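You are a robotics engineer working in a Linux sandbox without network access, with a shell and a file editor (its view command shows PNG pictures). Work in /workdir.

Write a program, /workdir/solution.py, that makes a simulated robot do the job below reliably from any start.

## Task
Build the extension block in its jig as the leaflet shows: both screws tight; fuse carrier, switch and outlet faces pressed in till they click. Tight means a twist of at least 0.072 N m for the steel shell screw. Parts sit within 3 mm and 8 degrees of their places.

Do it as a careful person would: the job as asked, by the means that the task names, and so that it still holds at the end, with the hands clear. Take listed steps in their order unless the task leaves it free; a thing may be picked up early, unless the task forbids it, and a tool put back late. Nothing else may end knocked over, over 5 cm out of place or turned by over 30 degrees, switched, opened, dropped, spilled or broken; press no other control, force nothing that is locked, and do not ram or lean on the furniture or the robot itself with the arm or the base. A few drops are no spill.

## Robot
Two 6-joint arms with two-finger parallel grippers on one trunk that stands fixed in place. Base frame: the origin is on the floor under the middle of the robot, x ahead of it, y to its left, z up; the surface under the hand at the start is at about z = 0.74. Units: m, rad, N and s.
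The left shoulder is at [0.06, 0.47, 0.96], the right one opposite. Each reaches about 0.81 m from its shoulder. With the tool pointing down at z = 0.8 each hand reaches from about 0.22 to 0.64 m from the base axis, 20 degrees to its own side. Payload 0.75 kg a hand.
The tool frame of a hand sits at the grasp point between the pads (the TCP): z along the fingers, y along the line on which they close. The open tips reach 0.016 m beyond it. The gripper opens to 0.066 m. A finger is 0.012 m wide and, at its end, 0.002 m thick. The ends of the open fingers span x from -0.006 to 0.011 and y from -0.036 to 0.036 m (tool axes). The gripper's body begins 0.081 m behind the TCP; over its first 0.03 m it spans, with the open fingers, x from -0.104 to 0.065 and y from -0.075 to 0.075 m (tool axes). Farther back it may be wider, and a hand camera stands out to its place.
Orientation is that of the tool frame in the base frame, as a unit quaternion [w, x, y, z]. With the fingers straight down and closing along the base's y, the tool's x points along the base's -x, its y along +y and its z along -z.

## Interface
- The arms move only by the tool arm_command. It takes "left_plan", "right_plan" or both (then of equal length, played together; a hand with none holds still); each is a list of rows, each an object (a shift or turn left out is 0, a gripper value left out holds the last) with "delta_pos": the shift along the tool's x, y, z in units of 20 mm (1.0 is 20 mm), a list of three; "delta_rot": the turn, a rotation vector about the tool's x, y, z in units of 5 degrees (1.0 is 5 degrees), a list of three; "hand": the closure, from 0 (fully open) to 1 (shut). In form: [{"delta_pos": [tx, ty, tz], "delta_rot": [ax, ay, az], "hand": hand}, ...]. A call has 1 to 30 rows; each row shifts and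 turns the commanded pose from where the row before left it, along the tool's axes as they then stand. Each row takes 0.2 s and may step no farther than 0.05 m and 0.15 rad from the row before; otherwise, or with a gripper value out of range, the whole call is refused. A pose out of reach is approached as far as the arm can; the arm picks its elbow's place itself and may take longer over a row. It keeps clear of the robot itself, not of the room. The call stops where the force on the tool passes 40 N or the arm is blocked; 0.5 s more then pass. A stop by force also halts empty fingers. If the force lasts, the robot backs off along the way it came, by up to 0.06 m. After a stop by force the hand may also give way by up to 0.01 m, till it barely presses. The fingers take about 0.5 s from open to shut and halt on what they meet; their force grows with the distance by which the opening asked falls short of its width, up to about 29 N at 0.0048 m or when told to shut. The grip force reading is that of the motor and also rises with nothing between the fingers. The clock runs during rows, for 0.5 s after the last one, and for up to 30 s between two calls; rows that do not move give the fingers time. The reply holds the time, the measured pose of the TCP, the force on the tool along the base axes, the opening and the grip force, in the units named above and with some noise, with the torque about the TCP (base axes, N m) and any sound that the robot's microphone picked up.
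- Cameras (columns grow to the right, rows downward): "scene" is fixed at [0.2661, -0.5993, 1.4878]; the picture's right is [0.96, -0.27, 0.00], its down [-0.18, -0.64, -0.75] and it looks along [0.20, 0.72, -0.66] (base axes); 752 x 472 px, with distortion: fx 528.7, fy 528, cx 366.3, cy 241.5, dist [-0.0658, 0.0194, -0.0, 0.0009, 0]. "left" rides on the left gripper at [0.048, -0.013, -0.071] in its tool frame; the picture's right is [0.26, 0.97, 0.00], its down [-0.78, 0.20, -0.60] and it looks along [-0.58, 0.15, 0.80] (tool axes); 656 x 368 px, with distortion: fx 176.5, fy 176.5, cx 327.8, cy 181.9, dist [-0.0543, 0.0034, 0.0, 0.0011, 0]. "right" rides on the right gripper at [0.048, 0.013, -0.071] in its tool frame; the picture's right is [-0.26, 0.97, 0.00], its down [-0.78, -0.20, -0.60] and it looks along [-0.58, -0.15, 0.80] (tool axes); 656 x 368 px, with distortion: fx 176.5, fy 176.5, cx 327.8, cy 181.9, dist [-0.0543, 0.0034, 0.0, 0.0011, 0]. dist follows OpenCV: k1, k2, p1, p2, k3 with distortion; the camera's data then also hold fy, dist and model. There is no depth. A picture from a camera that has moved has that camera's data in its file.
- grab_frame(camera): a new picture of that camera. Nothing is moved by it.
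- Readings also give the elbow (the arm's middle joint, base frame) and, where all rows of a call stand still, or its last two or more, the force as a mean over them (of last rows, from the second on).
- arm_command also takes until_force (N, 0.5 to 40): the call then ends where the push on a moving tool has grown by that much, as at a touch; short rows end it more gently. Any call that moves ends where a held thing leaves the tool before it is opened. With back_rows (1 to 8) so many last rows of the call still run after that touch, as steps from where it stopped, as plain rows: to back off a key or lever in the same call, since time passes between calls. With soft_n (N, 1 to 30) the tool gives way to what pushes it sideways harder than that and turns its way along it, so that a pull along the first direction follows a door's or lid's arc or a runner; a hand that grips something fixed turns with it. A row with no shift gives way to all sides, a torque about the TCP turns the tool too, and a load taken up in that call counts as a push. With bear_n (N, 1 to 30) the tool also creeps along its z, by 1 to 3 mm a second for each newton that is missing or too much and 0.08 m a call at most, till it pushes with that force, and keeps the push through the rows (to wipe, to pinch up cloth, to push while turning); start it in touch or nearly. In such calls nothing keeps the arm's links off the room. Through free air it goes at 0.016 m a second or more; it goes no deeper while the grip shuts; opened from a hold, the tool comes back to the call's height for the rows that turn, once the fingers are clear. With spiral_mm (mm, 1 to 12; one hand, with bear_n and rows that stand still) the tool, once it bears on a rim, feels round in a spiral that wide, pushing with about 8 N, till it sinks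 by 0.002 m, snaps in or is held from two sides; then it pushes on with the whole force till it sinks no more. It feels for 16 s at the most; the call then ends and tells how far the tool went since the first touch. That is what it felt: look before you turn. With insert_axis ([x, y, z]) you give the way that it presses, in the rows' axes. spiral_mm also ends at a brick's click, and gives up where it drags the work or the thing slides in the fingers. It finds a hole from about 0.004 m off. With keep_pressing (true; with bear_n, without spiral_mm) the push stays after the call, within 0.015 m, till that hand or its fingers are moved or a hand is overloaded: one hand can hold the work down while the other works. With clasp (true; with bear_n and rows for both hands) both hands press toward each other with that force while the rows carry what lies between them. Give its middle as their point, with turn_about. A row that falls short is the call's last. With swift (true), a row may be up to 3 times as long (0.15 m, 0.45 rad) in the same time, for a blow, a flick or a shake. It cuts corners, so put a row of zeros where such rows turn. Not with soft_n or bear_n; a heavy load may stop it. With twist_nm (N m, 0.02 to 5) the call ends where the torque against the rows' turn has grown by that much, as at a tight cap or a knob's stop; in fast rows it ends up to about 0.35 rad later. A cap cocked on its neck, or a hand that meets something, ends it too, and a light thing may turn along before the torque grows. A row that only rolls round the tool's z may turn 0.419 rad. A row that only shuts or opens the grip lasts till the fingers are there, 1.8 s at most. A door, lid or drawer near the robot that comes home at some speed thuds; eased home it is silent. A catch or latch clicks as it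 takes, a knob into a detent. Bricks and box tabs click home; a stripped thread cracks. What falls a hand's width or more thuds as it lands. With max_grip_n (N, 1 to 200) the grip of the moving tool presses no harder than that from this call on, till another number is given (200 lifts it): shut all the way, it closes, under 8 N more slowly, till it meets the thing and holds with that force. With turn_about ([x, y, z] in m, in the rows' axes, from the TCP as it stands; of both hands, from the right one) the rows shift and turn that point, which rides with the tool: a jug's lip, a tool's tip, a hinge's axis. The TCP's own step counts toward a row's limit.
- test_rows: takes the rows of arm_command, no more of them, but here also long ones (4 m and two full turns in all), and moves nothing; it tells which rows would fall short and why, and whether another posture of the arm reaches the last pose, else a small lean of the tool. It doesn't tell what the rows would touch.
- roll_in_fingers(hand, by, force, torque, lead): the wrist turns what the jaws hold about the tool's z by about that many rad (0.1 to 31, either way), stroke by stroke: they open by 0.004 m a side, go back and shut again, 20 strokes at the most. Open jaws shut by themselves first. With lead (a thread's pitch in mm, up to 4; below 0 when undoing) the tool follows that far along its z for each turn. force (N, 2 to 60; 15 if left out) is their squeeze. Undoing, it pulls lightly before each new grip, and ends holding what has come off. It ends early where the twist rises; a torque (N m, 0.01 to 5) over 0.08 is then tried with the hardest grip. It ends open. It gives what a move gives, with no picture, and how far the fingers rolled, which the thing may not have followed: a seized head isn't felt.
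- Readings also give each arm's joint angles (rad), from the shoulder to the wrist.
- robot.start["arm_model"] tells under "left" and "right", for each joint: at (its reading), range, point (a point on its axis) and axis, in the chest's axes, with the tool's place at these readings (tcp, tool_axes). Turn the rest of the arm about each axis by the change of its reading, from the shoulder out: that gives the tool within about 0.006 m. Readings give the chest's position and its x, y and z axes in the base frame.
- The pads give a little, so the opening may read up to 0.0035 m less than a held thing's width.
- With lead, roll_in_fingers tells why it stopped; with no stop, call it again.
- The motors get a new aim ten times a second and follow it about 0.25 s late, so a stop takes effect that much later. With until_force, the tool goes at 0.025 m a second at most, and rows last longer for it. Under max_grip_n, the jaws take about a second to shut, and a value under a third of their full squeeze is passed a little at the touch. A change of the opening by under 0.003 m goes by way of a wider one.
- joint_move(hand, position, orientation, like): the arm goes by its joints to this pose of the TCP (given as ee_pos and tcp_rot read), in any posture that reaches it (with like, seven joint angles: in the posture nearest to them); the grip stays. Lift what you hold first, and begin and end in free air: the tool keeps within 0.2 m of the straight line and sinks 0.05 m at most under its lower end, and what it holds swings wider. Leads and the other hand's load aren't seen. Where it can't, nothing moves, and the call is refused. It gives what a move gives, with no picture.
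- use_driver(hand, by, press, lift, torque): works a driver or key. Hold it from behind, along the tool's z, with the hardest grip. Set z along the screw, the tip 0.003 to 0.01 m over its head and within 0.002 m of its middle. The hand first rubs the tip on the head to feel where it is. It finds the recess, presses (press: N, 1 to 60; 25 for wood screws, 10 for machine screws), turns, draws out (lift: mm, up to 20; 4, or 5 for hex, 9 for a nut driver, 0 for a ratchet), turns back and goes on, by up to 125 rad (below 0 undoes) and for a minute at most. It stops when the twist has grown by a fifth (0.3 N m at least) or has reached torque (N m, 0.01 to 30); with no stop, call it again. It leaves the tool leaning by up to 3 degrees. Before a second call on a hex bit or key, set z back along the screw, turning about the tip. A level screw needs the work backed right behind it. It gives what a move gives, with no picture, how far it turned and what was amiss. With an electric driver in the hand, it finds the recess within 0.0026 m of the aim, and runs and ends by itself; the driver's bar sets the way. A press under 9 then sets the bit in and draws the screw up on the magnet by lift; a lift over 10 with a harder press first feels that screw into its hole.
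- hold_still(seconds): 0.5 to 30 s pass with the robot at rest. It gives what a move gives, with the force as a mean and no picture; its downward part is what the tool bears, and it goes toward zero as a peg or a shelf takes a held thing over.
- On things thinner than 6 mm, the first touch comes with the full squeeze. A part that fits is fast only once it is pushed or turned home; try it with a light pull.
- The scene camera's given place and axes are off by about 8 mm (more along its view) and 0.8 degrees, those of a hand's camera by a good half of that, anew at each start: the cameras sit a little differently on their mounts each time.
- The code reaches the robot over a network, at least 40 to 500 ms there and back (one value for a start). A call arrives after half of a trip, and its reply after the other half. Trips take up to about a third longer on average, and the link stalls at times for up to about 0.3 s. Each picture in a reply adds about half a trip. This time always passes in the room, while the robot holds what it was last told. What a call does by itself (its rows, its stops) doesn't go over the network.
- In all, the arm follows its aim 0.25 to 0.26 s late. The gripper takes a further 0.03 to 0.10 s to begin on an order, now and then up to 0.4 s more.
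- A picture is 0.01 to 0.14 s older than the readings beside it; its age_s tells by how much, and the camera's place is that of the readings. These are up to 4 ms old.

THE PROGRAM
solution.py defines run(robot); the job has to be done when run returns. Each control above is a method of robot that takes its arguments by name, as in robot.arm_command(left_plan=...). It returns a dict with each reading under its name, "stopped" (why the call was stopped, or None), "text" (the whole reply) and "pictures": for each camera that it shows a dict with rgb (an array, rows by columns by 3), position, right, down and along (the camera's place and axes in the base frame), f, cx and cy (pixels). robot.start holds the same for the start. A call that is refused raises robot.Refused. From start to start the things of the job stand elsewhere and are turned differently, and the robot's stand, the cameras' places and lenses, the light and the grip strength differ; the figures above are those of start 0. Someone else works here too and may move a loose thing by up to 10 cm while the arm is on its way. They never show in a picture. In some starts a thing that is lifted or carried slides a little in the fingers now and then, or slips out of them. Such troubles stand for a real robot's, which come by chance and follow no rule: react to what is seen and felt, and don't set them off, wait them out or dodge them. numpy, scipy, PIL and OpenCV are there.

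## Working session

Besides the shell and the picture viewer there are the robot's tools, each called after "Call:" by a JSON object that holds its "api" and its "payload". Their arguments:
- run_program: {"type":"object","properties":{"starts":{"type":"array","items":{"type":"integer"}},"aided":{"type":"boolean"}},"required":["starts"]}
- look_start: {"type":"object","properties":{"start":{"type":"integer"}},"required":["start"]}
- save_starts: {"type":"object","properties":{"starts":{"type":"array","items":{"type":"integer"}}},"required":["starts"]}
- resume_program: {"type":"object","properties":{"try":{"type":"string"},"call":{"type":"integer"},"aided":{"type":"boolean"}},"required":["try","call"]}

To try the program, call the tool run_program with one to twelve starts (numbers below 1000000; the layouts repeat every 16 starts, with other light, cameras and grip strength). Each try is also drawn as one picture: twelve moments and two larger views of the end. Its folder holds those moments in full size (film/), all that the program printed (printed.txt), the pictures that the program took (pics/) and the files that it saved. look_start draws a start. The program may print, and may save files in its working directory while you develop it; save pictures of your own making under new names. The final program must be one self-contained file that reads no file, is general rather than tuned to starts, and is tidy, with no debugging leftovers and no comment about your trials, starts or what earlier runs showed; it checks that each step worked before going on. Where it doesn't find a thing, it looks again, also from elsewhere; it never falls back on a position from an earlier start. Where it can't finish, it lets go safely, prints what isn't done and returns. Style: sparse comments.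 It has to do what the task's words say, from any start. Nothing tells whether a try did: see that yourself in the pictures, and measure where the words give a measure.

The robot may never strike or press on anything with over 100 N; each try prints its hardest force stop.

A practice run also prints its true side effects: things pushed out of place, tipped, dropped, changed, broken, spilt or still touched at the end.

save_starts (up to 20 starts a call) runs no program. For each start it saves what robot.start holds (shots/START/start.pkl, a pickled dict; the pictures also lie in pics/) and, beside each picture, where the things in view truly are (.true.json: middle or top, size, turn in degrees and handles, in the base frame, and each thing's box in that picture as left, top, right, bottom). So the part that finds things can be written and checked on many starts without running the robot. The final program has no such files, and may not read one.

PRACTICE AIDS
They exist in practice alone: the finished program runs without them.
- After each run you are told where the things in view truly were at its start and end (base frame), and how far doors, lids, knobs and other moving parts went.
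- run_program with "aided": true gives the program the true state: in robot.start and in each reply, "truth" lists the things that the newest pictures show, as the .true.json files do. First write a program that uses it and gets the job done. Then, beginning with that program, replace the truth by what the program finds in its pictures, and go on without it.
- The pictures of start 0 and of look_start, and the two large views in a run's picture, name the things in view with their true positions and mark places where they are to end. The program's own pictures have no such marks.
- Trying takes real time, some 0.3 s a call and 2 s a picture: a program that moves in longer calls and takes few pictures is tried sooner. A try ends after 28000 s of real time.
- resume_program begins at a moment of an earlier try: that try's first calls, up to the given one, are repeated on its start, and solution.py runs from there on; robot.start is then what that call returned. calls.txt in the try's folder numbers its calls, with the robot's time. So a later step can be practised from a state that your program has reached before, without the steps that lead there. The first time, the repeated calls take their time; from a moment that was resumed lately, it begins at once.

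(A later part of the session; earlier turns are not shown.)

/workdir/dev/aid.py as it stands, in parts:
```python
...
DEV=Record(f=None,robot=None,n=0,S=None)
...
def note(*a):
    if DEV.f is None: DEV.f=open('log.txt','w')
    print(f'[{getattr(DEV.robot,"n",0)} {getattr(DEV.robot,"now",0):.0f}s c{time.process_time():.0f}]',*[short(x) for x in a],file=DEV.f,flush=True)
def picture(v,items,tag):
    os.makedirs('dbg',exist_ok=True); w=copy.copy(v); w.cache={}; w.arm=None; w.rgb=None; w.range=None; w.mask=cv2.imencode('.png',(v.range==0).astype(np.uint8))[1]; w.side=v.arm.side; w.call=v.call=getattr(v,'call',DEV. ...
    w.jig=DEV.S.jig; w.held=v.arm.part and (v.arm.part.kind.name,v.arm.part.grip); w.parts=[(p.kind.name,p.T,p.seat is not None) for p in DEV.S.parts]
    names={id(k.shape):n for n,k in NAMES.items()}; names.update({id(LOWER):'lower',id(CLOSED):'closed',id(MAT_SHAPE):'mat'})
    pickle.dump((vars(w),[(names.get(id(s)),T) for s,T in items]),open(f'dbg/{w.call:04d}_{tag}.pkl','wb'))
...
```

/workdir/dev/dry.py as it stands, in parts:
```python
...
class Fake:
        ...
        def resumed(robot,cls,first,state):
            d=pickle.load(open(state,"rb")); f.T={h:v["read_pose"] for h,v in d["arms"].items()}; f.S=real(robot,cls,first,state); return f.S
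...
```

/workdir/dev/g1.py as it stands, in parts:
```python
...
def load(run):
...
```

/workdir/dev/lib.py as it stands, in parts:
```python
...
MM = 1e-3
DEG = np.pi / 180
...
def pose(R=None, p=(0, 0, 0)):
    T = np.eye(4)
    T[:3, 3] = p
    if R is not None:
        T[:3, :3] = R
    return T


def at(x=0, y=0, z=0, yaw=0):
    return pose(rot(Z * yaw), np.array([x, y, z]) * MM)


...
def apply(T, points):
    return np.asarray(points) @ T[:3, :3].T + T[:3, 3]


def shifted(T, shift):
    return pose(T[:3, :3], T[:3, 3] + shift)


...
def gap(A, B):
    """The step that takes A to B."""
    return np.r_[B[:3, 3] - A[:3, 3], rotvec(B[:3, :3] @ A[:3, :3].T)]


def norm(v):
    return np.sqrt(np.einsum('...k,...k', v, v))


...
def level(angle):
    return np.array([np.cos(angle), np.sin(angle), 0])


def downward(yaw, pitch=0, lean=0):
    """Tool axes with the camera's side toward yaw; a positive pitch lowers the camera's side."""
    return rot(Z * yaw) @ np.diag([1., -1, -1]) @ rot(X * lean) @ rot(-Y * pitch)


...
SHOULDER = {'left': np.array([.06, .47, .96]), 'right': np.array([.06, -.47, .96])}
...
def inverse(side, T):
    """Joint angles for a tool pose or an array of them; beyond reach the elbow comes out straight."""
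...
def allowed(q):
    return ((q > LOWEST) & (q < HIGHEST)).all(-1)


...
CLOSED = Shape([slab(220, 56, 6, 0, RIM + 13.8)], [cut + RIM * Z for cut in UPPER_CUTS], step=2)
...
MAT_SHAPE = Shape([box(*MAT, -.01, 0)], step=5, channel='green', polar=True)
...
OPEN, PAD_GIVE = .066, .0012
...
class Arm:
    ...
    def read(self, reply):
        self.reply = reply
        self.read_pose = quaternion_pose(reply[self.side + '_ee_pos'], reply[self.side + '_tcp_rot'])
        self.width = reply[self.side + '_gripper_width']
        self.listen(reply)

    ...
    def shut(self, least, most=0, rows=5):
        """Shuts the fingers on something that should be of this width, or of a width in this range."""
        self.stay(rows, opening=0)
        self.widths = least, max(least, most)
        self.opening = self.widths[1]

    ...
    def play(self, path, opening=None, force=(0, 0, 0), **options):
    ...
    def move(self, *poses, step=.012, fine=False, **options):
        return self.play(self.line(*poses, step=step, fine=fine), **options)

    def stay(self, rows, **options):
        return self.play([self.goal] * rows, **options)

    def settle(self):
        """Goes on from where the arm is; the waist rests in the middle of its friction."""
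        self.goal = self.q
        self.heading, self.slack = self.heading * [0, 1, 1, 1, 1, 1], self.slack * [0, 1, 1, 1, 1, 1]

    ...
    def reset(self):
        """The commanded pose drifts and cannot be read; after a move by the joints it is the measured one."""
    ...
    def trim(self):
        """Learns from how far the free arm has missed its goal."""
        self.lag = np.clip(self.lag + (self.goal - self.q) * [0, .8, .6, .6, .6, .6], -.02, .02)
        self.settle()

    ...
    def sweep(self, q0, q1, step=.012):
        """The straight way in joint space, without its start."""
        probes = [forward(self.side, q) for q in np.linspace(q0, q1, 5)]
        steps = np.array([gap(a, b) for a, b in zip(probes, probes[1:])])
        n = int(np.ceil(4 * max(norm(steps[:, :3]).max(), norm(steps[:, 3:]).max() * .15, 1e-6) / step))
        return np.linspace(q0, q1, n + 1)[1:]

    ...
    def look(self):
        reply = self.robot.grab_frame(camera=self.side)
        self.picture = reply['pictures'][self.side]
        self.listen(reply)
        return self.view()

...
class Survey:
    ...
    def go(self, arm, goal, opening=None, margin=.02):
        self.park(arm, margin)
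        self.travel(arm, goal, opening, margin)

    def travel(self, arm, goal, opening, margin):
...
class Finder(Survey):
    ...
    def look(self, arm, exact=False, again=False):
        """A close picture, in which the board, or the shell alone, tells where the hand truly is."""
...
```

```bash
cd /workdir; cat src/80_assembly.py src/85_screws.py src/90_job.py
```

```text
# ---------------------------------------------------------------- putting the parts in

UP = np.array([0, 0, 1, 0])
RUN_UP = np.array([0, 0, .005, .008, 0, .015])
TOUCH = .004
TIPS = np.array([.0028, 0, .016])
PRESSES = {SWITCH: (4, 6, 8, 11, 14, 18), FUSE: (4, 6, 8, 11, 14, 18), FACE: (3, 6, 9)}


class Fitting:
    """A held part at its seat. A place is x, y, z and yaw of its foot, from the middle of the seat's rim."""

    def __init__(self, arm, home):
        self.arm, self.part, self.kind = arm, arm.part, arm.part.kind
        self.rim = shifted(home, Z * self.kind.depth)
        self.miss, self.tried = np.zeros(4), []
        above = self.rim @ at(z=12) @ self.part.grip
        for _ in range(3):
            if abs(inverse(arm.side, above)[0] - arm.q[0]) > .0025:
                arm.settle()
                arm.move(above, step=.002)
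        arm.settle()
        self.axes = (inv(self.rim) @ arm.T)[:2, :2]
        self.sides = np.sign(self.joints(-UP * TOUCH) - self.joints(UP * .005))

    def place(self, read=None):
        T = forward(self.arm.side, inverse(self.arm.side, self.arm.read_pose if read is None else read) + self.arm.offset)
        return gap(np.eye(4), inv(self.rim) @ T @ inv(self.part.grip))[[0, 1, 2, 5]]

    def tool(self, place):
        place = place - self.miss
        return self.rim @ pose(rot(Z * place[3]), place[:3]) @ self.part.grip

    def joints(self, place):
        return inverse(self.arm.side, self.arm.without_waist(self.tool(place)))

    def peck(self, place, learn=(.7, .7, 0, .7)):
        """Lifts the part and lets it down again, each joint coming from the same side, so that the miss repeats."""
        arm = self.arm
        top = forward(arm.side, arm.goal)
        top[2, 3] = max(top[2, 3] + .005, self.tool(UP * .004)[2, 3])
        up = arm.line(top, step=.0051, fine=True)
        down = [self.joints(place + UP * height) for height in np.linspace(.009, 0, 5)]
        if arm.play(up + up[-1:] + [down[0] - self.sides * RUN_UP] * 2 + down):
            raise Trouble(f'the {self.kind.name} ran into something')
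        landed = self.place()
        self.miss += np.clip(landed - place, [-.004] * 3 + [-.03], [.004] * 3 + [.03]) * learn
        note('   peck', f4(place), '->', f4(landed), 'miss', f4(self.miss), self.arm.q[0] * 1e3, tz(self))  #D
        return landed

    def snapped(self):
        return self.arm.clicked and self.kind in PRESSES

    def land(self, side):
        """Learns how the pecks miss, and lets the part down beside its seat until it stands."""
        aside = self.kind.aside * [1, side, 0, 0]
        if self.kind is SCREW:
            aside[:2] = aside[0] * unit(self.axes[:, 0])
        self.miss = np.zeros(4)
        for height in .011, .009:
            self.peck(aside + UP * height, learn=(.75, .75, .4, .75))
        for _ in range(4):
            if norm((self.peck(aside + UP * .002) - aside)[:2]) < .0014 or self.snapped():
                break
        if not self.arm.feel_down(.008 + self.kind.depth):
            raise Trouble(f'the {self.kind.name} found no rim')
        if self.kind.long:
            self.arm.stay(2, force=-3 * Z)
        note('   landed', f4(self.place()), tz(self))  #D

    def edge_in(self):
        """A strip is led in by its ribs, but one end stays on a stop; it is edged along until that end drops."""
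        arm = self.arm
        entry = here = self.place()
        for step in range(1, 7):
            if here[2] < max(-.0052, min(entry[2] - .0022, -.0042)) or abs(here[1]) > .0028:
                break
            aside = entry[1] if here[2] < -.0015 else .0009 * (-1) ** step
            spot = np.array([entry[0] - .0013 * step, aside, here[2], entry[3]])
            arm.move(self.tool(spot + UP * .002), self.tool(spot), step=.0015, fine=True)
            arm.move(self.tool(spot - UP * .002), step=.001, force=-3.5 * Z, fine=True)
            here = self.place()
            note('   edge', f4(here), tz(self))  #D
        return here[2] < max(-.0045, min(entry[2] - .0022, -.002)) and abs(here[1]) < .003

    def possible_seats(self, doubt):
        return RANDOM.standard_t(5, (700, 2)) * doubt * (.0007, .0004) @ self.axes.T

    def foot_odds(self, view, seats):
        """For each possible seat, how clearly the picture shows a screw's foot where it would then have to be."""
        feet = apply(self.rim, np.c_[self.place()[:2] - seats, np.zeros(len(seats))])[:, None]
        eye = view.T[:3, 3] - self.rim[:3, 3]
        arc = np.array([level(np.arctan2(eye[1], eye[0]) + angle) for angle in np.linspace(-1.1, 1.1, 9)])
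        inner, outer = (sample(view.channel('log'), view.project(feet + arc * radius)) for radius in (.0013, .0029))
        contrast = np.maximum(outer - inner, 0)
        return np.exp(5 * (contrast / (contrast + .08)).mean(1))

    def seek(self, pecks, seats, odds):
        """Pecks wherever the seat is likeliest, given the misses so far; a peck slides a little outward on the rim."""
        out = (level(self.arm.q[0]) @ self.rim[:3, :3])[:2]
        reach = np.array([out / .55, out[::-1] * [-1, 1] / .32]).T / MM

        def cover(spots):
            return np.exp(-.5 * norm((seats - spots[..., None, :]) @ reach) ** 2)

        covers, dips = cover(seats), 0
        note('  seats', (odds @ seats / odds.sum() * 1e3).round(1), 'at', f4(self.place()), tz(self))  #D
        for read in self.tried:
            odds *= 1 - .5 * cover(self.place(read)[:2] - out * .0005)
        for k in range(pecks):
            spot = seats[np.argmax(covers @ odds)] + out * .0005
            landed = self.peck(np.r_[spot, -TOUCH, RANDOM.normal() * .002 * (k > 1)])
            if (landed[2] < -.0012 or self.snapped()) and self.sink():
                return True
            dips += landed[2] < -.0012
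            if landed[2] > .0015 or dips > 1:
                return False
            odds *= 1 - .85 * cover(landed[:2] - out * .0005)
            self.tried.append(self.arm.read_pose)

    def sink(self):
        """Lets a part that has found its seat slide down; where it hangs, it is eased up and tried a little aside."""
        arm, way = self.arm, self.kind.depth - self.kind.catch
        entry, last, hangs = self.place(), 0, 0
        while True:
            here = self.place()
            astray = norm((here - entry)[:2]) > .004 or hangs > 8
            if astray or self.snapped() or here[2] < -max(.75 * way, way - .0012):
                return self.snapped() or not astray
            if here[2] < last - .001:
                arm.move(self.tool(here - UP * TOUCH), step=.002, fine=True)
            else:
                hangs += 1
                aside = np.r_[level(2.4 * hangs)[:2] * .0012, 0, RANDOM.normal() * .012 * self.kind.long]
                spot = entry + aside + UP * (here[2] - entry[2])
                arm.move(self.tool(spot + UP * .0015), self.tool(spot - UP * .003), step=.0015, fine=True)
            last = min(here[2], last)
            note('   sink', hangs, f4(self.place()), tz(self))  #D

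    def press(self):
        """Pushes harder and harder, until it clicks."""
        arm, start = self.arm, self.arm.T
        for force in PRESSES.get(self.kind, (2, 4) if self.kind.long else (1, 3)):
            if not arm.clicked:
                arm.relax()
                arm.move(shifted(start, Z * (arm.T[2, 3] - start[2, 3] - .002)), step=.001, force=-Z * force, fine=True)
                note('   press', force, f4(self.place()), tz(self), arm.clicked)  #D


class Assembly(Board):
    def fetch(self, part, seat):
        """Picks the part up for its seat; one that lies badly for that is first set down handier."""
        plan = self.plan_seating(part, seat)
        if part.grip is not None and plan.cost < np.inf:
            return plan
        for _ in range(3):
            note('plan', part.kind.name, plan.cost)  #D
            if plan.cost < {SCREW: 5, STRIP: np.inf}.get(part.kind, 2.5):
                break
            rest = self.plan_rest(part, [seat])
            if rest.cost == np.inf:
                break
            now, part.T = part.T, self.jig @ rest.goal
            after, part.T = self.plan_seating(part, seat), now
            note('  rest', rest.cost, after.cost)  #D
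            if plan.cost < after.cost + 1.5 + .3 * rest.cost + 2 * (part.kind is SCREW) and plan.cost < np.inf:
                break
            self.shift(rest)
            plan = self.plan_seating(part, seat)
        self.pick(plan)
        return plan

    def dropped_in(self, fitting, view):
        """Whether the landed part has met its seat already; if not, it is now known to stand on the rim."""
        arm, kind, here, rim = fitting.arm, fitting.kind, fitting.place(), fitting.rim[2, 3]
        if fitting.snapped() or kind is SCREW and here[2] < -.004:
            return True
        if kind is SCREW:
            arm.holds_at(shifted(view.tool @ inv(arm.part.grip), -here[2] * Z))
            return False
        found = on_rim = self.see_held(arm, view, rim)
        if here[2] < (-.0014 if kind.long else -.0025) and norm(here[:2]) < .004:
            sunk = self.see_held(arm, view, rim + np.clip(here[2], -kind.depth, kind.catch - kind.depth))
            if norm(gap(fitting.rim, sunk.T)[:2]) < .0025:
                found = best_of([on_rim, sunk])
        arm.holds_at(found.T)
        return found is not on_rim

    def put_in(self, part, seat):
        """Takes a part to its seat and lets it slide in, down to the floor or the catch."""
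        plan = self.fetch(part, seat)
        arm, kind = plan.arm, part.kind
        self.carry(arm, plan.goal, kind.depth + .014)
        checkpoint(self, 'carried')  #D
        fitting, arm.clicked = Fitting(arm, self.jig @ plan.goal), False
        for pecks, doubt, side in (10, 1, 1), (14, 1.5, -1), (18, 2, 1):
            fitting.land(side)
            self.check_hold(arm)
            if kind is STRIP:
                if fitting.edge_in():
                    return fitting
                fitting.peck(UP * .011, learn=0)
                arm.holds_at(self.see_held(arm, self.look(arm, True)).T)
                continue
            view = self.look(arm, True, True)
            if self.dropped_in(fitting, view):
                if fitting.sink():
                    return fitting
                continue
            if part.T[2, 2] < np.cos(9 * DEG):
                break
            seats = fitting.possible_seats(doubt * (1.7 if kind is SCREW else 1))
            if fitting.seek(pecks, seats, fitting.foot_odds(view, seats) if kind is SCREW else np.ones(len(seats))):
                return fitting
        raise Trouble(f'the {kind.name} does not go in')

    def press_top(self, part):
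        """Presses on a part in its seat with the shut fingertips; tells whether it clicked."""
        top, obstacles = apply(part.T, part.kind.high * Z), self.obstacles(part)
        poses = [pose(R, top - R @ TIPS) for yaw in range(0, 360, 15) for pitch in (0, 10, 20, 30)
                 for R in [downward(yaw * DEG, pitch * DEG)]]
        options = sorted(((awkwardness(arm.side, T) + .1 * norm(inverse(arm.side, T) - arm.q), arm, T)
                          for arm in self.arms.values() for T in poses), key=lambda option: option[0])
        _, arm, T = min(options[:20], key=lambda option: option[0] + self.crowding(
            option[1], shifted(option[2], .006 * Z), 0, obstacles, (0,))[0])
        self.go(arm, arm.raised(inverse(arm.side, T), T[2, 3] + .03), 0, .012)
        self.take_bearings(arm, True)
        arm.clicked = False
        self.lower(arm, shifted(T, .005 * Z))
        for force in 4, 7, 10, 14, 18:
            if not arm.clicked:
                arm.move(T, step=.001, force=-Z * force, fine=True)
                note('  top', force, (gap(T, arm.T)[:3] * 1e3).round(1), DEV.robot.rel(part), arm.clicked)  #D
        self.rise(arm, .03)
        return arm.clicked

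    def press_again(self):
        """After a pop, one of the parts that had clicked in may be loose."""
        if any(arm.popped for arm in self.arms.values()):
            for part in self.parts:
                if part.kind in PRESSES and part.seat is not None:
                    with contextlib.suppress(Trouble):
                        self.press_top(part)
        for arm in self.arms.values():
            arm.popped = False

    def seat_pose(self, kind, seat):
        return self.jig @ shifted(seat, Z * kind.catch * (kind is SCREW))

    def looks_seated(self, part, view):
        """Whether the picture, or failing that a closer search, shows the part in its seat."""
        kind, T = part.kind, part.T
        found = self.weigh(kind, T, True, [view], (1, 1, 1, .5, .5, 1))
        note('DONE', kind.name, DEV.robot.rel(part), found.worth, found.score, found.colour, (gap(T, found.T) * 1e3).round(1))  #D
        picture(view, [(kind.shape, found.T)], 'done')  #D
        if found.worth > kind.sure - .2:
            return True
        found = self.examine(part, part.centre, True)[0]
        return bool(found) and any(norm(step[:3]) < .003 and norm(step[3:]) < 16 * DEG
                                   for twin in kind.twins for step in [gap(T @ twin, found.T)])

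    def fit_part(self, part, seat):
        fitting = self.put_in(part, seat)
        arm, kind = fitting.arm, part.kind
        note('IN', kind.name, f4(fitting.place()), tz(fitting))  #D
        fitting.press()
        if kind in (SWITCH, FUSE) and not arm.clicked:
            raise Trouble(f'the {kind.name} does not click')
        self.let_go(arm)
        self.rise(arm, .03)
        part.T, part.seat = self.seat_pose(kind, seat), seat
        seated = arm.clicked or self.press_top(part) if kind in PRESSES else self.looks_seated(part, self.look(arm, True))
        note('SEATED', kind.name, DEV.robot.rel(part), seated)  #D
        if not seated:
            raise Lost(f'the {kind.name} is not in its seat')

    def install(self, kind, seat):
        tried = []
        for attempt in range(8):
            part = min((part for part in self.parts if part.kind is kind and part.seat is None),
                       key=lambda part: min(self.plan_seating(part, seat).cost, 6) + 3 * tried.count(part)
                       + norm(part.centre - (self.jig @ seat)[:3, 3]) - 99 * (part.grip is not None))
            tried.append(part)
            try:
                self.fit_part(part, seat)
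                checkpoint(self, kind.name)  #D
                return part
            except Trouble as trouble:
                part.seat = None
                if kind is STRIP and any(arm.part and arm.holds() for arm in self.arms.values()):
                    note('TROUBLE', trouble)  #D
                    self.rise(next(arm for arm in self.arms.values() if arm.part), .03)
                    continue
                self.recover(part, trouble)
                if attempt in (2, 5):
                    self.review(self.parts)
        raise Trouble(f'the {kind.name} could not be put in')


# ---------------------------------------------------------------- tightening the screws

HEAD_WIDTH, HEAD_HEIGHT = .009, .0032
STRADDLE, HOVER, STROKE = .016, .0013, 1.8
TIGHT = .072


class Turning:
    """Fingers on either side of a screw's head; angles count from the middle of the wrist's range."""

    def __init__(self, arm, centre):
        self.arm, self.centre, self.miss = arm, centre, np.zeros(3)
        self.pace = {}
        self.axes = min((downward(yaw) for yaw in np.arange(0, 360, 5) * DEG),
                        key=lambda R: abs(inverse(arm.side, pose(R, centre + .016 * Z))[5]))

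    def tool(self, angle, height):
        R = self.axes @ rot(Z * angle)
        return pose(R, self.centre + Z * height - self.miss - R @ TIPS)

    def angle(self):
        return yaw_of(self.axes.T @ forward(self.arm.side, self.arm.goal)[:3, :3])

    def tips(self):
        return apply(self.arm.T, TIPS) - self.centre

    def path(self, angle, *heights):
        """Rolls to the angle at the first height, then goes on to the others."""
        angles = np.linspace(self.angle(), angle, 2 + int(abs(angle - self.angle()) / (.33 if self.pace else .13)))
        poses = [self.tool(a, heights[0]) for a in angles] + [self.tool(angle, h) for h in heights[1:]]
        return [inverse(self.arm.side, self.arm.without_waist(T)) for T in poses]

    def grip(self, tolerance):
        """Rolls the open fingers back and shuts them; tells whether they hold the head."""
        for _ in range(5):
            self.arm.play(self.path(-STROKE, .005, .004, .003, .002, HOVER), **self.pace)
            off = self.tips() - HOVER * Z
            self.miss += np.clip(off, -.003, .003) * .7
            note('   regrip', (off * 1e3).round(1))  #D
            if -.0009 < off[2] < tolerance and norm(off) < .003:
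                break
        self.arm.shut(HEAD_WIDTH, rows=4)
        return self.arm.holds(.002)

    def stroke(self, tolerance=.0007):
        """Turns the head with the hardest grip; returns the wrist's torque at the end, its friction included."""
        arm = self.arm
        for _ in range(3):
            twist = None
            if self.grip(tolerance):
                arm.play(self.path(STROKE, HOVER), force=-1.5 * Z, **self.pace)
                twist = arm.reply[arm.side + '_torque'][2]
                w, tips = arm.width * 1e3, (self.tips() * 1e3).round(1)  #D
                arm.stay(4, force=-1.5 * Z)  #D
                note('  turn', bool(self.pace), 'w', w, 'tq', twist, arm.reply[arm.side + '_torque'][2], arm.reply[arm.side + '_grip_force'], tips, DEV.robot.rel(self.part))  #D
            arm.stay(3, opening=STRADDLE, force=-2 * Z)
            if twist is not None:
                return twist
        raise Lost('the fingers do not find the screw')

    def axial(self):  #D
        arm = self.arm  #D
        arm.play(self.path(0, .003, .009, .008, .007, .006, .0052)); arm.shut(HEAD_WIDTH)  #D
        for force in 0, 6, 12, 17, 22, 26, 30:  #D
            stop = arm.stay(4, force=-force * Z)  #D
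            note('  axial', force, arm.reply[arm.side + '_ft_force'], arm.width * 1e3, (self.tips() * 1e3).round(1), DEV.robot.rel(self.part))  #D
            if stop or self.tips()[2] < .0005 or arm.width < .006 or abs(arm.reply[arm.side + '_ft_force'][2]) > 33: break  #D
        arm.relax(); arm.stay(2); arm.stay(3, opening=STRADDLE)  #D

    def head_is_down(self):
        """Feels the head's height with the shut fingertips."""
        arm = self.arm
        arm.play(self.path(0, .003, .007, .012))
        arm.stay(3, opening=0)
        arm.trim()
        arm.move(self.tool(0, .008), step=.002, fine=True)
        down = arm.feel_down(.008) and self.tips()[2] < HEAD_HEIGHT + .0018
        note('  head', self.tips()[2] * 1e3, down)  #D
        arm.move(self.tool(0, .012), step=.003, fine=True)
        arm.stay(3, opening=STRADDLE)
        return down


class Screwing(Assembly):
    def straddle(self, screw):
        """Brings the open fingers down around the head, until they touch the upper shell."""
        centre = apply(self.jig @ screw.seat, .016 * Z)
        turning = Turning(self.nearest_arm(centre), centre)
        turning.part = screw  #D
        arm = turning.arm
        self.go(arm, inverse(arm.side, turning.tool(0, .028)), STRADDLE, .012)
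        self.take_bearings(arm, True)
        self.lower(arm, turning.tool(0, .004))
        if not arm.feel_down(.008) or abs(turning.tips()[2]) > .0028:
            raise Trouble('the fingers did not get around the screw')
        note('straddle', (turning.tips() * 1e3).round(1))  #D
        turning.centre = centre + Z * turning.tips()[2]
        return turning

    def tighten(self, screw):
        """Rolls the screw in until its head is down, and on until the hardest grip slips on it."""
        turning = self.straddle(screw)
        if screw.seat is SCREW.seats[0]: turning.axial()  #D
        else: turning.pace = {'swift': True}  #D
        free = np.median([turning.stroke(.0018) for _ in range(7)])
        for _ in range(3):
            for _ in range(4):
                turning.stroke()
            if turning.head_is_down():
                break
        else:
            raise Trouble('the screw does not go down')
        twist = np.median([turning.stroke() for _ in range(3)]) - free
        note('TIGHT', free, twist, DEV.robot.rel(screw))  #D
        if not turning.pace:  #D
            turning.pace = {'swift': True}  #D
            [turning.stroke() for _ in range(2)]  #D
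        self.rise(turning.arm, .03)
        screw.T = self.jig @ screw.seat

    def fasten(self, screw):
        for _ in range(4):
            try:
                return self.tighten(screw)
            except Trouble as trouble:
                note('TROUBLE', trouble)  #D
                self.free_hands()
                if not self.looks_seated(screw, self.look(self.nearest_arm(screw.centre), True)):
                    seat, screw.seat = screw.seat, None
                    self.find(screw)
                    self.install(SCREW, seat)
        raise Trouble('a screw could not be tightened')


# ---------------------------------------------------------------- the job

class Job(Screwing):
    def build(self, steps):
        """Works through the steps, striking each one off when it is done."""
        self.scan()
        self.take_stock()
        checkpoint(self, 'stock')  #D
        self.move_board(self.working_pose())
        checkpoint(self, 'near')  #D
        self.work(steps)

    def work(self, steps):
        while steps:
            action, kind, seat = steps[0]
            if action == 'fit':
                self.install(kind, seat)
            else:
                self.fasten(next(part for part in self.parts if part.seat is seat))
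                checkpoint(self, 'tight')  #D
            self.press_again()
            del steps[0]

    def leave(self):
        self.free_hands()
        try:
            self.move_board(self.home)
        finally:
            self.park()


def leaflet_steps():
    return [(action, kind, seat) for kind in KINDS for action in ('fit', 'tighten')[:1 + (kind is SCREW)]
            for seat in kind.seats]


def run(robot):
    robot = Truth(Rec(robot))  #D
    job, steps = Job(robot), leaflet_steps()
    DEV.S = job  #D
    try:
        job.build(steps)
    except (Trouble, robot.Refused) as trouble:
        note(traceback.format_exc())  #D
        print(f'Stopped: {trouble}. Not done:', ', '.join(f'{action} {kind.name}' for action, kind, _ in steps))
    try:
        job.leave()
    except (Trouble, robot.Refused) as trouble:
        note(traceback.format_exc())  #D
        print(f'The board may not be back in its place: {trouble}.')
    note('END', len(steps), (gap(job.home, job.jig) * 1e3).round(1))  #D
```

```bash
cd /workdir/dev; cat aid.py exp30.py build.py st.py; python3 - <<'E'
import pickle,glob
f=sorted(glob.glob('/workdir/shots/*/start.pkl'))[0]
s=pickle.load(open(f,'rb'))
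print(s['arm_model']['right'])
E
```

```text
import sys,time,pickle,traceback,os; sys.path.insert(0,'/workdir/dev')
from rec import Rec
np.set_printoptions(precision=3,suppress=True,linewidth=250)
NAMES={'grey cord sleeve':SLEEVE,'upper block shell':UPPER,'brass contact strip':STRIP,'blue fuse carrier':FUSE,'black mains switch':SWITCH,'steel shell screw':SCREW,'pink outlet face':FACE}
DEV=Record(f=None,robot=None,n=0,S=None)
def short(x):
    if isinstance(x,(float,np.floating)): return round(float(x),2)
    if isinstance(x,(tuple,list)): return type(x)(short(y) for y in x)
    return x
def note(*a):
    if DEV.f is None: DEV.f=open('log.txt','w')
    print(f'[{getattr(DEV.robot,"n",0)} {getattr(DEV.robot,"now",0):.0f}s c{time.process_time():.0f}]',*[short(x) for x in a],file=DEV.f,flush=True)
def picture(v,items,tag):
    os.makedirs('dbg',exist_ok=True); w=copy.copy(v); w.cache={}; w.arm=None; w.rgb=None; w.range=None; w.mask=cv2.imencode('.png',(v.range==0).astype(np.uint8))[1]; w.side=v.arm.side; w.call=v.call=getattr(v,'call',DEV.robot.last)
    w.jig=DEV.S.jig; w.held=v.arm.part and (v.arm.part.kind.name,v.arm.part.grip); w.parts=[(p.kind.name,p.T,p.seat is not None) for p in DEV.S.parts]
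    names={id(k.shape):n for n,k in NAMES.items()}; names.update({id(LOWER):'lower',id(CLOSED):'closed',id(MAT_SHAPE):'mat'})
    pickle.dump((vars(w),[(names.get(id(s)),T) for s,T in items]),open(f'dbg/{w.call:04d}_{tag}.pkl','wb'))
def start_id(robot):
    return min(range(16),key=lambda s:norm(np.array(pickle.load(open(f'/workdir/shots/{s}/start.pkl','rb'))['left_ee_pos'])-robot.start['left_ee_pos']))
NOBODY=dict(centre=[0,0,0],tilt=-1,yaw=0,foot_top_z=[0,0],name='')
class Truth:
    def __init__(s,robot): s.r=robot; s.start=robot.start; s.Refused=robot.Refused; s.things=[]; s.n=0; s.now=0; s.last=0; s.limit=1e9; s.add(robot.start); DEV.robot=s
    def __reduce__(s): return (str,('robot',))
    def add(s,r):
        new=r.get('truth') or []; s.now=r.get('time',s.now); s.new=new
        s.things=[t for t in s.things if not any(n['name']==t['name'] and (norm(np.subtract(n['centre'],t['centre']))<.02 or not any(w in t['name'] for w in('face','screw','strip','eye'))) for n in new)]+list(new)
    def __getattr__(s,name):
        if name.startswith('__'): raise AttributeError(name)
        def call(**kw):
            if s.n>s.limit and name=='grab_frame': raise Skip()
            r=getattr(s.r,name)(**kw); s.n+=1; s.add(r)
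            if name=='grab_frame': s.last=s.n
            tail=r['text'].split('chest axes')[-1].split('\n')[1:] if name!='grab_frame' else []
            if r.get('stopped') or tail: note('   >>',name,r.get('stopped') or '',' '.join(tail)[:400])
            return r
        return call
    def get(s,name): return [t for t in s.things if name in t['name']]
    def jig(s):
        t=s.get('lower block shell')
        return at(t[0]['centre'][0]*1e3,t[0]['centre'][1]*1e3,752,t[0]['yaw']*DEG) if t else DEV.S.jig
    def true(s,kind,T):
        c=apply(s.jig()@inv(DEV.S.jig)@T,kind.middle)
        return min([t for t in s.new if NAMES.get(t['name']) is kind] or [t for t in s.things if NAMES.get(t['name']) is kind] or [NOBODY],key=lambda t:norm(t['centre']-c))
    def err(s,kind,T):
        t=s.true(kind,T); U=s.jig()@inv(DEV.S.jig)@T
        if t is NOBODY: return ''
        return f"err {((apply(U,kind.middle)-t['centre'])*1e3).round(0)} tilt {np.arccos(np.clip(T[2,2],-1,1))/DEG:.0f}/{t['tilt']} yaw {yaw_of(U)/DEG:.0f}/{t['yaw']}"
    def rel(s,part):
        "true place of a part relative to the lower shell"
        t=s.true(part.kind,part.T); J=s.jig()
        return f"true {(apply(inv(J),t['centre'])*1e3).round(0)} yaw {t['yaw']-yaw_of(J)/DEG:.0f} tilt {t['tilt']} z {[round((z-.752)*1e3) for z in t['foot_top_z']]}"
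def checkpoint(S,tag):
    os.makedirs('state',exist_ok=True)
    d=dict(jig=S.jig,home=S.home,parts=[(p.kind.name,p.T,p.seat,p.grip) for p in S.parts],
           arms={h:{**{k:v for k,v in vars(a).items() if k not in('robot','reply','masks','part')},'part':a.part and S.parts.index(a.part)} for h,a in S.arms.items()})
    pickle.dump(d,open(f'state/{DEV.robot.n}.pkl','wb')); note('CHECKPOINT',tag)
def restore(S,path):
    d=pickle.load(open(path,'rb')); S.jig,S.home=d['jig'],d['home']; S.parts=[]
    for n,T,seat,grip in d['parts']:
        k=[k for k in KINDS if k.name==n][0]; p=Part(k,T); p.T=T; p.grip=grip; p.seat=None if seat is None else min(k.seats,key=lambda s:norm((s-seat)[:3,3])); S.parts.append(p)
    for h,v in d['arms'].items():
        a=S.arms[h]; vars(a).update(v); a.part=None if v['part'] is None else S.parts[v['part']]; a.masks={}; a.view()
def resumed(robot,cls,first,state):
    from rec import Rec
    robot=Truth(Rec(robot)); robot.start=pickle.load(open(f'/workdir/shots/{first}/start.pkl','rb')); S=DEV.S=cls(robot); restore(S,state)
    r=robot.hold_still(seconds=.5)
    for a in S.arms.values(): a.read(r)
    return S
def f4(w): return (w*[1e3,1e3,1e3,1/DEG]).round(1).tolist()
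def tz(F):
    "true foot height over the rim, centre height error, tilt, true xy from seat"
    k=F.kind; T=F.arm.T@inv(F.part.grip); t=DEV.robot.true(k,T); rim=inv(DEV.S.jig)@F.rim
    c=apply(inv(DEV.robot.jig()@rim),t['centre'])-k.middle
    return f"true z {(t['foot_top_z'][0]-.752-rim[2,3])*1e3:.0f} c {(c*1e3).round(0).astype(int).tolist()} t {t['tilt']}"
class Skip(BaseException): pass
_work=Job.work
def dev_work(self,steps):
    for step in list(steps):
        DEV.robot.limit=DEV.robot.n+(260 if step[0]=='tighten' else 200)
        try:
            _work(self,[step]); steps[:]=[s for s in steps if s is not step]
        except (Skip,Exception) as e:
            DEV.robot.limit=1e9
            note('SKIPPED',step[0],step[1].name,repr(e),'' if isinstance(e,(Skip,Trouble)) else traceback.format_exc())
            self.free_hands()
            if step[1] is UPPER: break
    DEV.robot.limit=1e9
Job.work=dev_work
from lib import *
#AID
def run(robot):
    S=resumed(robot,Job,7,'/workdir/runs/021_start23/state/610.pkl'); robot=DEV.robot
    screw=[p for p in S.parts if p.seat is SCREW.seats[1]][0]
    t=S.straddle(screw); arm=t.arm
    def say(tag):
        r=arm.reply; note(tag,'tq',-np.dot(r[arm.side+'_torque'],arm.read_pose[:3,2]),'q6',round(r[arm.side+'_joint angles'][6]*1e3),'w',arm.width*1e3,'z',t.tips()[2]*1e3,robot.true(SCREW,screw.T)['yaw'],(r['stopped'] or '')[:30])
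    for k in range(10):
        t.pace={'swift':True}; t.grip(.0018)
        if 3<k<9: t.pace={}; arm.play(t.path(STROKE,HOVER),force=-1.5*Z,twist_nm=[.1,.08,.06,.04,.03][k-4]); say(f'free {k}'); t.pace={'swift':True}
        arm.play(t.path(STROKE,HOVER),force=-1.5*Z,**t.pace); say('free')
        arm.stay(3,opening=STRADDLE,force=-2*Z)
    t.grip(.0007); t.pace={}
    for a in np.r_[70,80,np.arange(86,150,1.5)]:
        arm.play(t.path(-STROKE+a*DEG,HOVER)[1:],force=-1.5*Z); say(f'step {a}')
    arm.stay(3,opening=STRADDLE,force=-2*Z)
    for tw in .05,.072,.09,.11,.14,.18:
        t.pace={'swift':True}; t.grip(.0007); t.pace={}
        arm.play(t.path(0,HOVER),force=-1.5*Z,twist_nm=tw); say(f'twist {tw}')
        arm.stay(3,opening=STRADDLE,force=-2*Z)
    t.pace={'swift':True}; t.grip(.0007)
    for tq in .075,.1,.15:
        r=robot.roll_in_fingers(hand=arm.side,by=1.5,force=60,torque=tq,lead=.8); arm.read(r); say(f'roll {tq}')
    print(open('log.txt').read()[-200:])
"""build.py [dev|final|expN]"""
import glob,sys,re
src=''.join(open(f).read() for f in sorted(glob.glob('/workdir/src/[0-9]*.py'))).rstrip()+'\n'
open('/workdir/dev/lib.py','w').write(src)
aid=open('/workdir/dev/aid.py').read()
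if len(sys.argv)>1:
    if sys.argv[1]=='final': out=''.join(l for l in src.splitlines(True) if not l.rstrip().endswith('#D'))
    elif sys.argv[1]=='dev': out=src+'\n\n'+aid
    else: out=src+'\n\n'+open(f'/workdir/dev/{sys.argv[1]}.py').read().replace('#AID',aid).replace('from lib import *','')
    compile(out,'solution','exec'); open('/workdir/solution.py','w').write(out)
"""offline state from a dbg picture"""
import pickle,sys,glob,numpy as np
import lib; from lib import *
np.set_printoptions(precision=3,suppress=True,linewidth=200)
lib.note=lambda *a:print(*a); lib.picture=lambda *a:None
def state(run,call):
    s=int(run.split('start')[1])%16
    R=Record(start=pickle.load(open(f'/workdir/shots/{s}/start.pkl','rb')),Refused=KeyError)
    S=Job(R)
    d=pickle.load(open(min(glob.glob(f'/workdir/runs/{run}/state/*.pkl'),key=lambda f:abs(int(f.split('/')[-1][:-4])-call)),'rb'))
    S.home=d['home']
    for h,v in d['arms'].items(): vars(S.arms[h]).update(v); S.arms[h].part=None
    f=min(glob.glob(f'/workdir/runs/{run}/dbg/*.pkl'),key=lambda f:abs(int(f.split('/')[-1][:4])-call))
    v,items=pickle.load(open(f,'rb')); S.jig=v['jig']; S.parts=[]
    for n,T,seated in v['parts']:
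        k=[k for k in KINDS if k.name==n][0]; p=Part(k,T); p.T=T; S.parts.append(p)
        if seated: p.seat=min(k.seats,key=lambda s:norm((S.jig@s-T)[:3,3]))
    return S
{'at': [0.95749, 0.53075, 0.0, 1.14424, 0.0007, 1.49121, 0.95086], 'range': [[-3.05433, 3.05433], [-1.81514, 1.22173], [0.0, 0.0], [0.03491, 3.10669], [-3.05433, 3.05433], [-1.8326, 2.19911], [-3.05433, 3.05433]], 'point': [[0.06, -0.47, -0.0481], [0.06, -0.47, 0.0], [0.06, -0.47, 0.0], [0.177, -0.3038, 0.2286], [0.2915, -0.1412, 0.2078], [0.3487, -0.0598, 0.1974], [0.3472, -0.0619, 0.0927]], 'axis': [[0.0, 0.0, 1.0], [-0.8177, 0.5756, 0.0], [0.0, 0.0, 0.0], [-0.8177, 0.5756, 0.0], [0.5725, 0.8133, -0.104], [-0.8177, 0.5757, 0.0006], [-0.0146, -0.0197, -0.9997]], 'slides': [False, False, False, False, False, False, False], 'tcp': [0.3459, -0.0638, -0.0023], 'tool_axes': [[-0.9999, -0.0056, 0.014], [-0.0059, 0.9998, -0.0196], [-0.0138, -0.0197, -0.9997]]}
```

```bash
cd /workdir/dev; cat > k40.py <<'E'
from lib import *
np.set_printoptions(precision=2,suppress=True,linewidth=200)
for y0 in .045,-.055:
  J=at(415,y0*1e3,752,-90*DEG)
  for name,p in ('stand',(237,-107,154)),('left',(-100,0,183)),('right',(79,0,183)):
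    c=apply(J,np.array(p)*MM); d=c-SHOULDER['right']; a=np.arctan2(d[1],d[0])
    print(name,y0,c,norm(d[:2]),a/DEG)
    for phi in 5,10,20,30,40,45,50,60,70,80,90:
        q=inverse('right',pose(downward(a+phi*DEG,-90*DEG),c)); print('   ',phi,q,allowed(q))
E
python3 k40.py; cat show.py | head -50; cat rec.py; cat ed.py
```

```text
stand 0.045 [ 0.31 -0.19  0.91] 0.37254261501202784 48.26428372401852
    5 [ 0.74  0.44  2.73  2.95  1.6  -0.  ] False
    10 [ 0.65  0.44  2.71  2.77  1.58 -0.  ] True
    20 [0.49 0.44 2.65 2.44 1.53 0.03] True
    30 [0.38 0.45 2.56 2.15 1.5  0.11] True
    40 [0.31 0.48 2.45 1.91 1.5  0.2 ] True
    45 [0.29 0.49 2.39 1.8  1.51 0.25] True
    50 [0.28 0.51 2.33 1.7  1.53 0.3 ] True
    60 [0.28 0.56 2.2  1.53 1.59 0.39] True
    70 [0.29 0.61 2.06 1.39 1.66 0.47] True
    80 [0.32 0.66 1.92 1.27 1.76 0.53] True
    90 [0.35 0.72 1.78 1.17 1.86 0.58] True
left 0.045 [0.42 0.15 0.94] 0.710105625945887 60.00492038286022
    5 [1.01 0.87 1.32 2.93 0.63 0.17] False
    10 [0.98 0.88 1.3  2.73 0.65 0.33] True
    20 [0.92 0.91 1.22 2.37 0.73 0.63] True
    30 [0.86 0.98 1.09 2.08 0.84 0.88] True
    40 [0.82 1.09 0.87 1.84 0.98 1.1 ] True
    45 [0.8  1.17 0.7  1.75 1.06 1.23] True
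    50 [0.79 1.3  0.42 1.64 1.14 1.4 ] False
    60 [0.77 1.41 0.2  1.58 1.32 1.53] False
    70 [0.76 1.41 0.2  1.57 1.51 1.53] False
    80 [0.76 1.41 0.2  1.57 1.68 1.54] False
    90 [0.77 1.41 0.2  1.56 1.84 1.54] False
right 0.045 [ 0.42 -0.03  0.94] 0.5622463872716302 50.84682361670253
    5 [0.84 0.53 2.05 2.98 1.01 0.09] False
    10 [0.79 0.54 2.03 2.82 1.02 0.17] True
    20 [0.71 0.56 1.98 2.52 1.06 0.34] True
    30 [0.64 0.6  1.88 2.25 1.12 0.49] True
    40 [0.58 0.66 1.76 2.02 1.21 0.64] True
    45 [0.56 0.69 1.69 1.92 1.26 0.7 ] True
    50 [0.55 0.73 1.61 1.83 1.32 0.77] True
    60 [0.53 0.82 1.43 1.67 1.44 0.89] True
    70 [0.52 0.92 1.21 1.56 1.58 1.01] True
    80 [0.53 1.05 0.95 1.5  1.74 1.14] True
    90 [0.55 1.25 0.53 1.5  1.9  1.35] False
stand -0.055 [ 0.31 -0.29  0.91] 0.30526709616334347 35.66858947470621
    5 [ 0.46  0.52  2.94  2.88  1.87 -0.08] False
    10 [ 0.31  0.5   2.92  2.64  1.82 -0.13] False
    20 [ 0.1   0.46  2.85  2.26  1.68 -0.13] True
    30 [-0.02  0.44  2.75  1.97  1.59 -0.05] True
    40 [-0.08  0.44  2.64  1.74  1.56  0.06] True
    45 [-0.09  0.45  2.58  1.64  1.56  0.11] True
    50 [-0.09  0.46  2.52  1.56  1.57  0.16] True
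    60 [-0.08  0.49  2.4   1.4   1.61  0.25] True
    70 [-0.05  0.53  2.27  1.27  1.68  0.32] True
    80 [-0.01  0.57  2.15  1.15  1.75  0.38] True
    90 [0.04 0.62 2.03 1.05 1.83 0.42] True
left -0.055 [0.42 0.05 0.94] 0.6254998001598402 55.42071239679451
    5 [0.93 0.66 1.77 2.97 0.86 0.11] False
    10 [0.89 0.66 1.76 2.81 0.88 0.22] True
    20 [0.81 0.69 1.69 2.49 0.93 0.43] True
    30 [0.75 0.74 1.59 2.22 1.01 0.62] True
    40 [0.7  0.8  1.45 1.99 1.11 0.79] True
    45 [0.68 0.85 1.37 1.89 1.18 0.87] True
    50 [0.67 0.89 1.27 1.8  1.24 0.94] True
    60 [0.65 1.01 1.03 1.66 1.39 1.1 ] True
    70 [0.64 1.18 0.68 1.58 1.55 1.29] True
    80 [0.65 1.41 0.2  1.56 1.72 1.53] False
    90 [0.66 1.41 0.2  1.56 1.88 1.53] False
right -0.055 [ 0.42 -0.13  0.94] 0.4887954582440389 43.424970210670104
    5 [0.7  0.41 2.33 2.98 1.18 0.06] False
    10 [0.64 0.41 2.32 2.82 1.18 0.12] True
    20 [0.53 0.44 2.26 2.52 1.2  0.25] True
    30 [0.45 0.47 2.18 2.25 1.25 0.38] True
    40 [0.39 0.52 2.06 2.01 1.31 0.5 ] True
    45 [0.37 0.55 2.   1.91 1.35 0.55] True
    50 [0.36 0.58 1.93 1.81 1.4  0.61] True
    60 [0.34 0.65 1.78 1.65 1.5  0.71] True
    70 [0.34 0.73 1.61 1.52 1.62 0.8 ] True
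    80 [0.35 0.82 1.42 1.42 1.75 0.89] True
    90 [0.37 0.92 1.22 1.36 1.9  0.97] True
from dbg import *
from rec import *
NAMES={'grey cord sleeve':SLEEVE,'upper block shell':UPPER,'brass contact strip':STRIP,'blue fuse carrier':FUSE,'black mains switch':SWITCH,'steel shell screw':SCREW,'pink outlet face':FACE}
LOGS={}
def getview(run,call):
    if run not in LOGS: LOGS[run]=calls(run)
    fs=sorted(glob.glob(f'/workdir/runs/{run}/dbg/{call:04d}_*.pkl')); d,items=pickle.load(open(fs[0],'rb'))
    for f in fs[1:]: items+=pickle.load(open(f,'rb'))[1]
    v=View.__new__(View); v.__dict__.update(d); r=unpack(LOGS[run][call][2]); v.rgb=r['pictures'][d['side']]['rgb']; v.range=(cv2.imdecode(d["mask"],0)==0)*np.int16(9999); v.truth=r.get('truth'); v.tag=fs[0].split('_')[-1][:-4]
    return v,[({'lower':LOWER,'closed':CLOSED,'mat':MAT_SHAPE}.get(n) or NAMES[n].shape,T) for n,T in items if n]
if __name__=='__main__':
    ims=[];lab=[]; plain='-p' in sys.argv; full='-f' in sys.argv; args=[a for a in sys.argv[1:] if a[0]!='-']
    for a in args:
        if '_' in a: run=a; continue
        v,items=getview(run,int(a)); ims.append(draw(v,[] if plain else items,size=740 if full else 490,crop=[0,0,656,368] if full else [230,20,430,230] if v.side=='left' else [226,20,426,230],flip=False)); lab.append(f'{a} {v.tag}')
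    grid(ims,2 if full else 3,labels=lab)
"""dev: records every call of a run; replays it offline"""
import pickle,os,time,copy,glob,cv2
class Rec:
    def __init__(s,robot):
        s.r=robot; s.start=robot.start; s.Refused=robot.Refused; s.n=0; s.f=open('calls.pkl','wb'); s.put('start',{},robot.start); s.t=time.process_time()
    def put(s,name,kw,r):
        r=dict(r)
        if r.get('pictures'): r['pictures']={k:dict(p,rgb=cv2.imencode('.png',p['rgb'])[1]) for k,p in r['pictures'].items()}
        pickle.dump((name,kw,r),s.f); s.f.flush()
    def __getattr__(s,name):
        def call(**kw):
            r=getattr(s.r,name)(**kw); s.n+=1; s.put(name,kw,r); return r
        return call
    def __reduce__(s): return (str,('robot',))
def calls(run):
    f=open(f'/workdir/runs/{run}/calls.pkl','rb'); out=[]
    while True:
        try: out.append(pickle.load(f))
        except (EOFError,pickle.UnpicklingError): return out
def unpack(r):
    if r.get('pictures'): r=dict(r,pictures={k:dict(p,rgb=cv2.imdecode(p['rgb'],1)) for k,p in r['pictures'].items()})
    return r
class End(BaseException): pass
class Replay:
    Refused=KeyError
    def __init__(s,run,stop=10**9): s.L=calls(run); s.start=unpack(s.L[0][2]); s.n=0; s.stop=stop
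    def __getattr__(s,name):
        if name.startswith('__'): raise AttributeError(name)
        def call(**kw):
            s.n+=1
            if s.n>=min(len(s.L),s.stop): raise End('end')
            if s.L[s.n][0]!=name or set(kw)!=set(s.L[s.n][1]): raise End(f'diverged at {s.n}: {name} vs {s.L[s.n][0]}')
            return unpack(s.L[s.n][2])
        return call
    def __reduce__(s): return (str,('robot',))
def edit(p,*pairs):
    p='/workdir/src/'+p; s=open(p).read()
    for a,b in pairs:
        if isinstance(a,tuple):
            i=s.index(a[0]); j=s.index(a[1],i) if a[1] else len(s); s=s[:i]+b+s[j:]
        else:
            assert a in s,(p,a); s=s.replace(a,b)
    open(p,'w').write(s)
```

```bash
cd /workdir/dev; cat > exp31.py <<'E'
from lib import *
#AID
def run(robot):
    S=resumed(robot,Job,7,'/workdir/runs/021_start23/state/610.pkl'); robot=DEV.robot
    R,L=S.arms['right'],S.arms['left']
    def side(p,phi):
        c=apply(S.jig,np.array(p)*MM); d=c-SHOULDER['right']
        return pose(downward(np.arctan2(d[1],d[0])+phi*DEG,-90*DEG),c)
    def snap(arm,tag):
        v=arm.look(); picture(v,[(MAT_SHAPE,S.jig),(CLOSED,S.jig)],tag); note(tag,arm.width*1e3,[t for t in robot.new if 'driver' in t['name'] or 'stand' in t['name']])
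    T=side((237,-107,154),65)
    S.go(R,inverse('right',T@at(z=-60)),OPEN,.015)
    R.reset(); R.stay(1); snap(R,'raw'); S.look(R); S.look(R)
    R.move(T@at(z=-30),step=.006); R.trim(); R.move(T,step=.005); S.look(R); R.trim(); R.move(T,step=.001)
    note('at',gap(T,R.T)*1e3); snap(R,'around')
    R.settle(); R.shut(.032); note('shut',gap(T,R.T)*1e3); snap(R,'shut')
    R.move(shifted(R.T,.075*Z),step=.006); snap(R,'lifted')
    T=side((-100,0,33+150+10),40)
    R.play(R.sweep(R.goal,inverse('right',shifted(T,.04*Z)),.02)); R.reset(); R.move(shifted(T,.012*Z),step=.005); S.look(R); R.trim(); R.move(T,step=.003); S.look(R)
    note('at',gap(T,R.T)*1e3); snap(R,'over')
    head=apply(S.jig,np.array([-100,0,33])*MM)
    U=pose(downward(170*DEG,40*DEG),head+level(170*DEG)*.04+Z*.025)
    q=inverse('left',U@at(z=-70))
    S.travel(L,q,OPEN,.02); L.reset(); L.move(U,step=.008); S.look(L,True); snap(L,'side')
    L.move(U@at(z=22),step=.005); S.look(L,True); snap(L,'side')
    print(open('log.txt').read()[-5000:])
E
python3 build.py exp31
```

```text
(no output)
```

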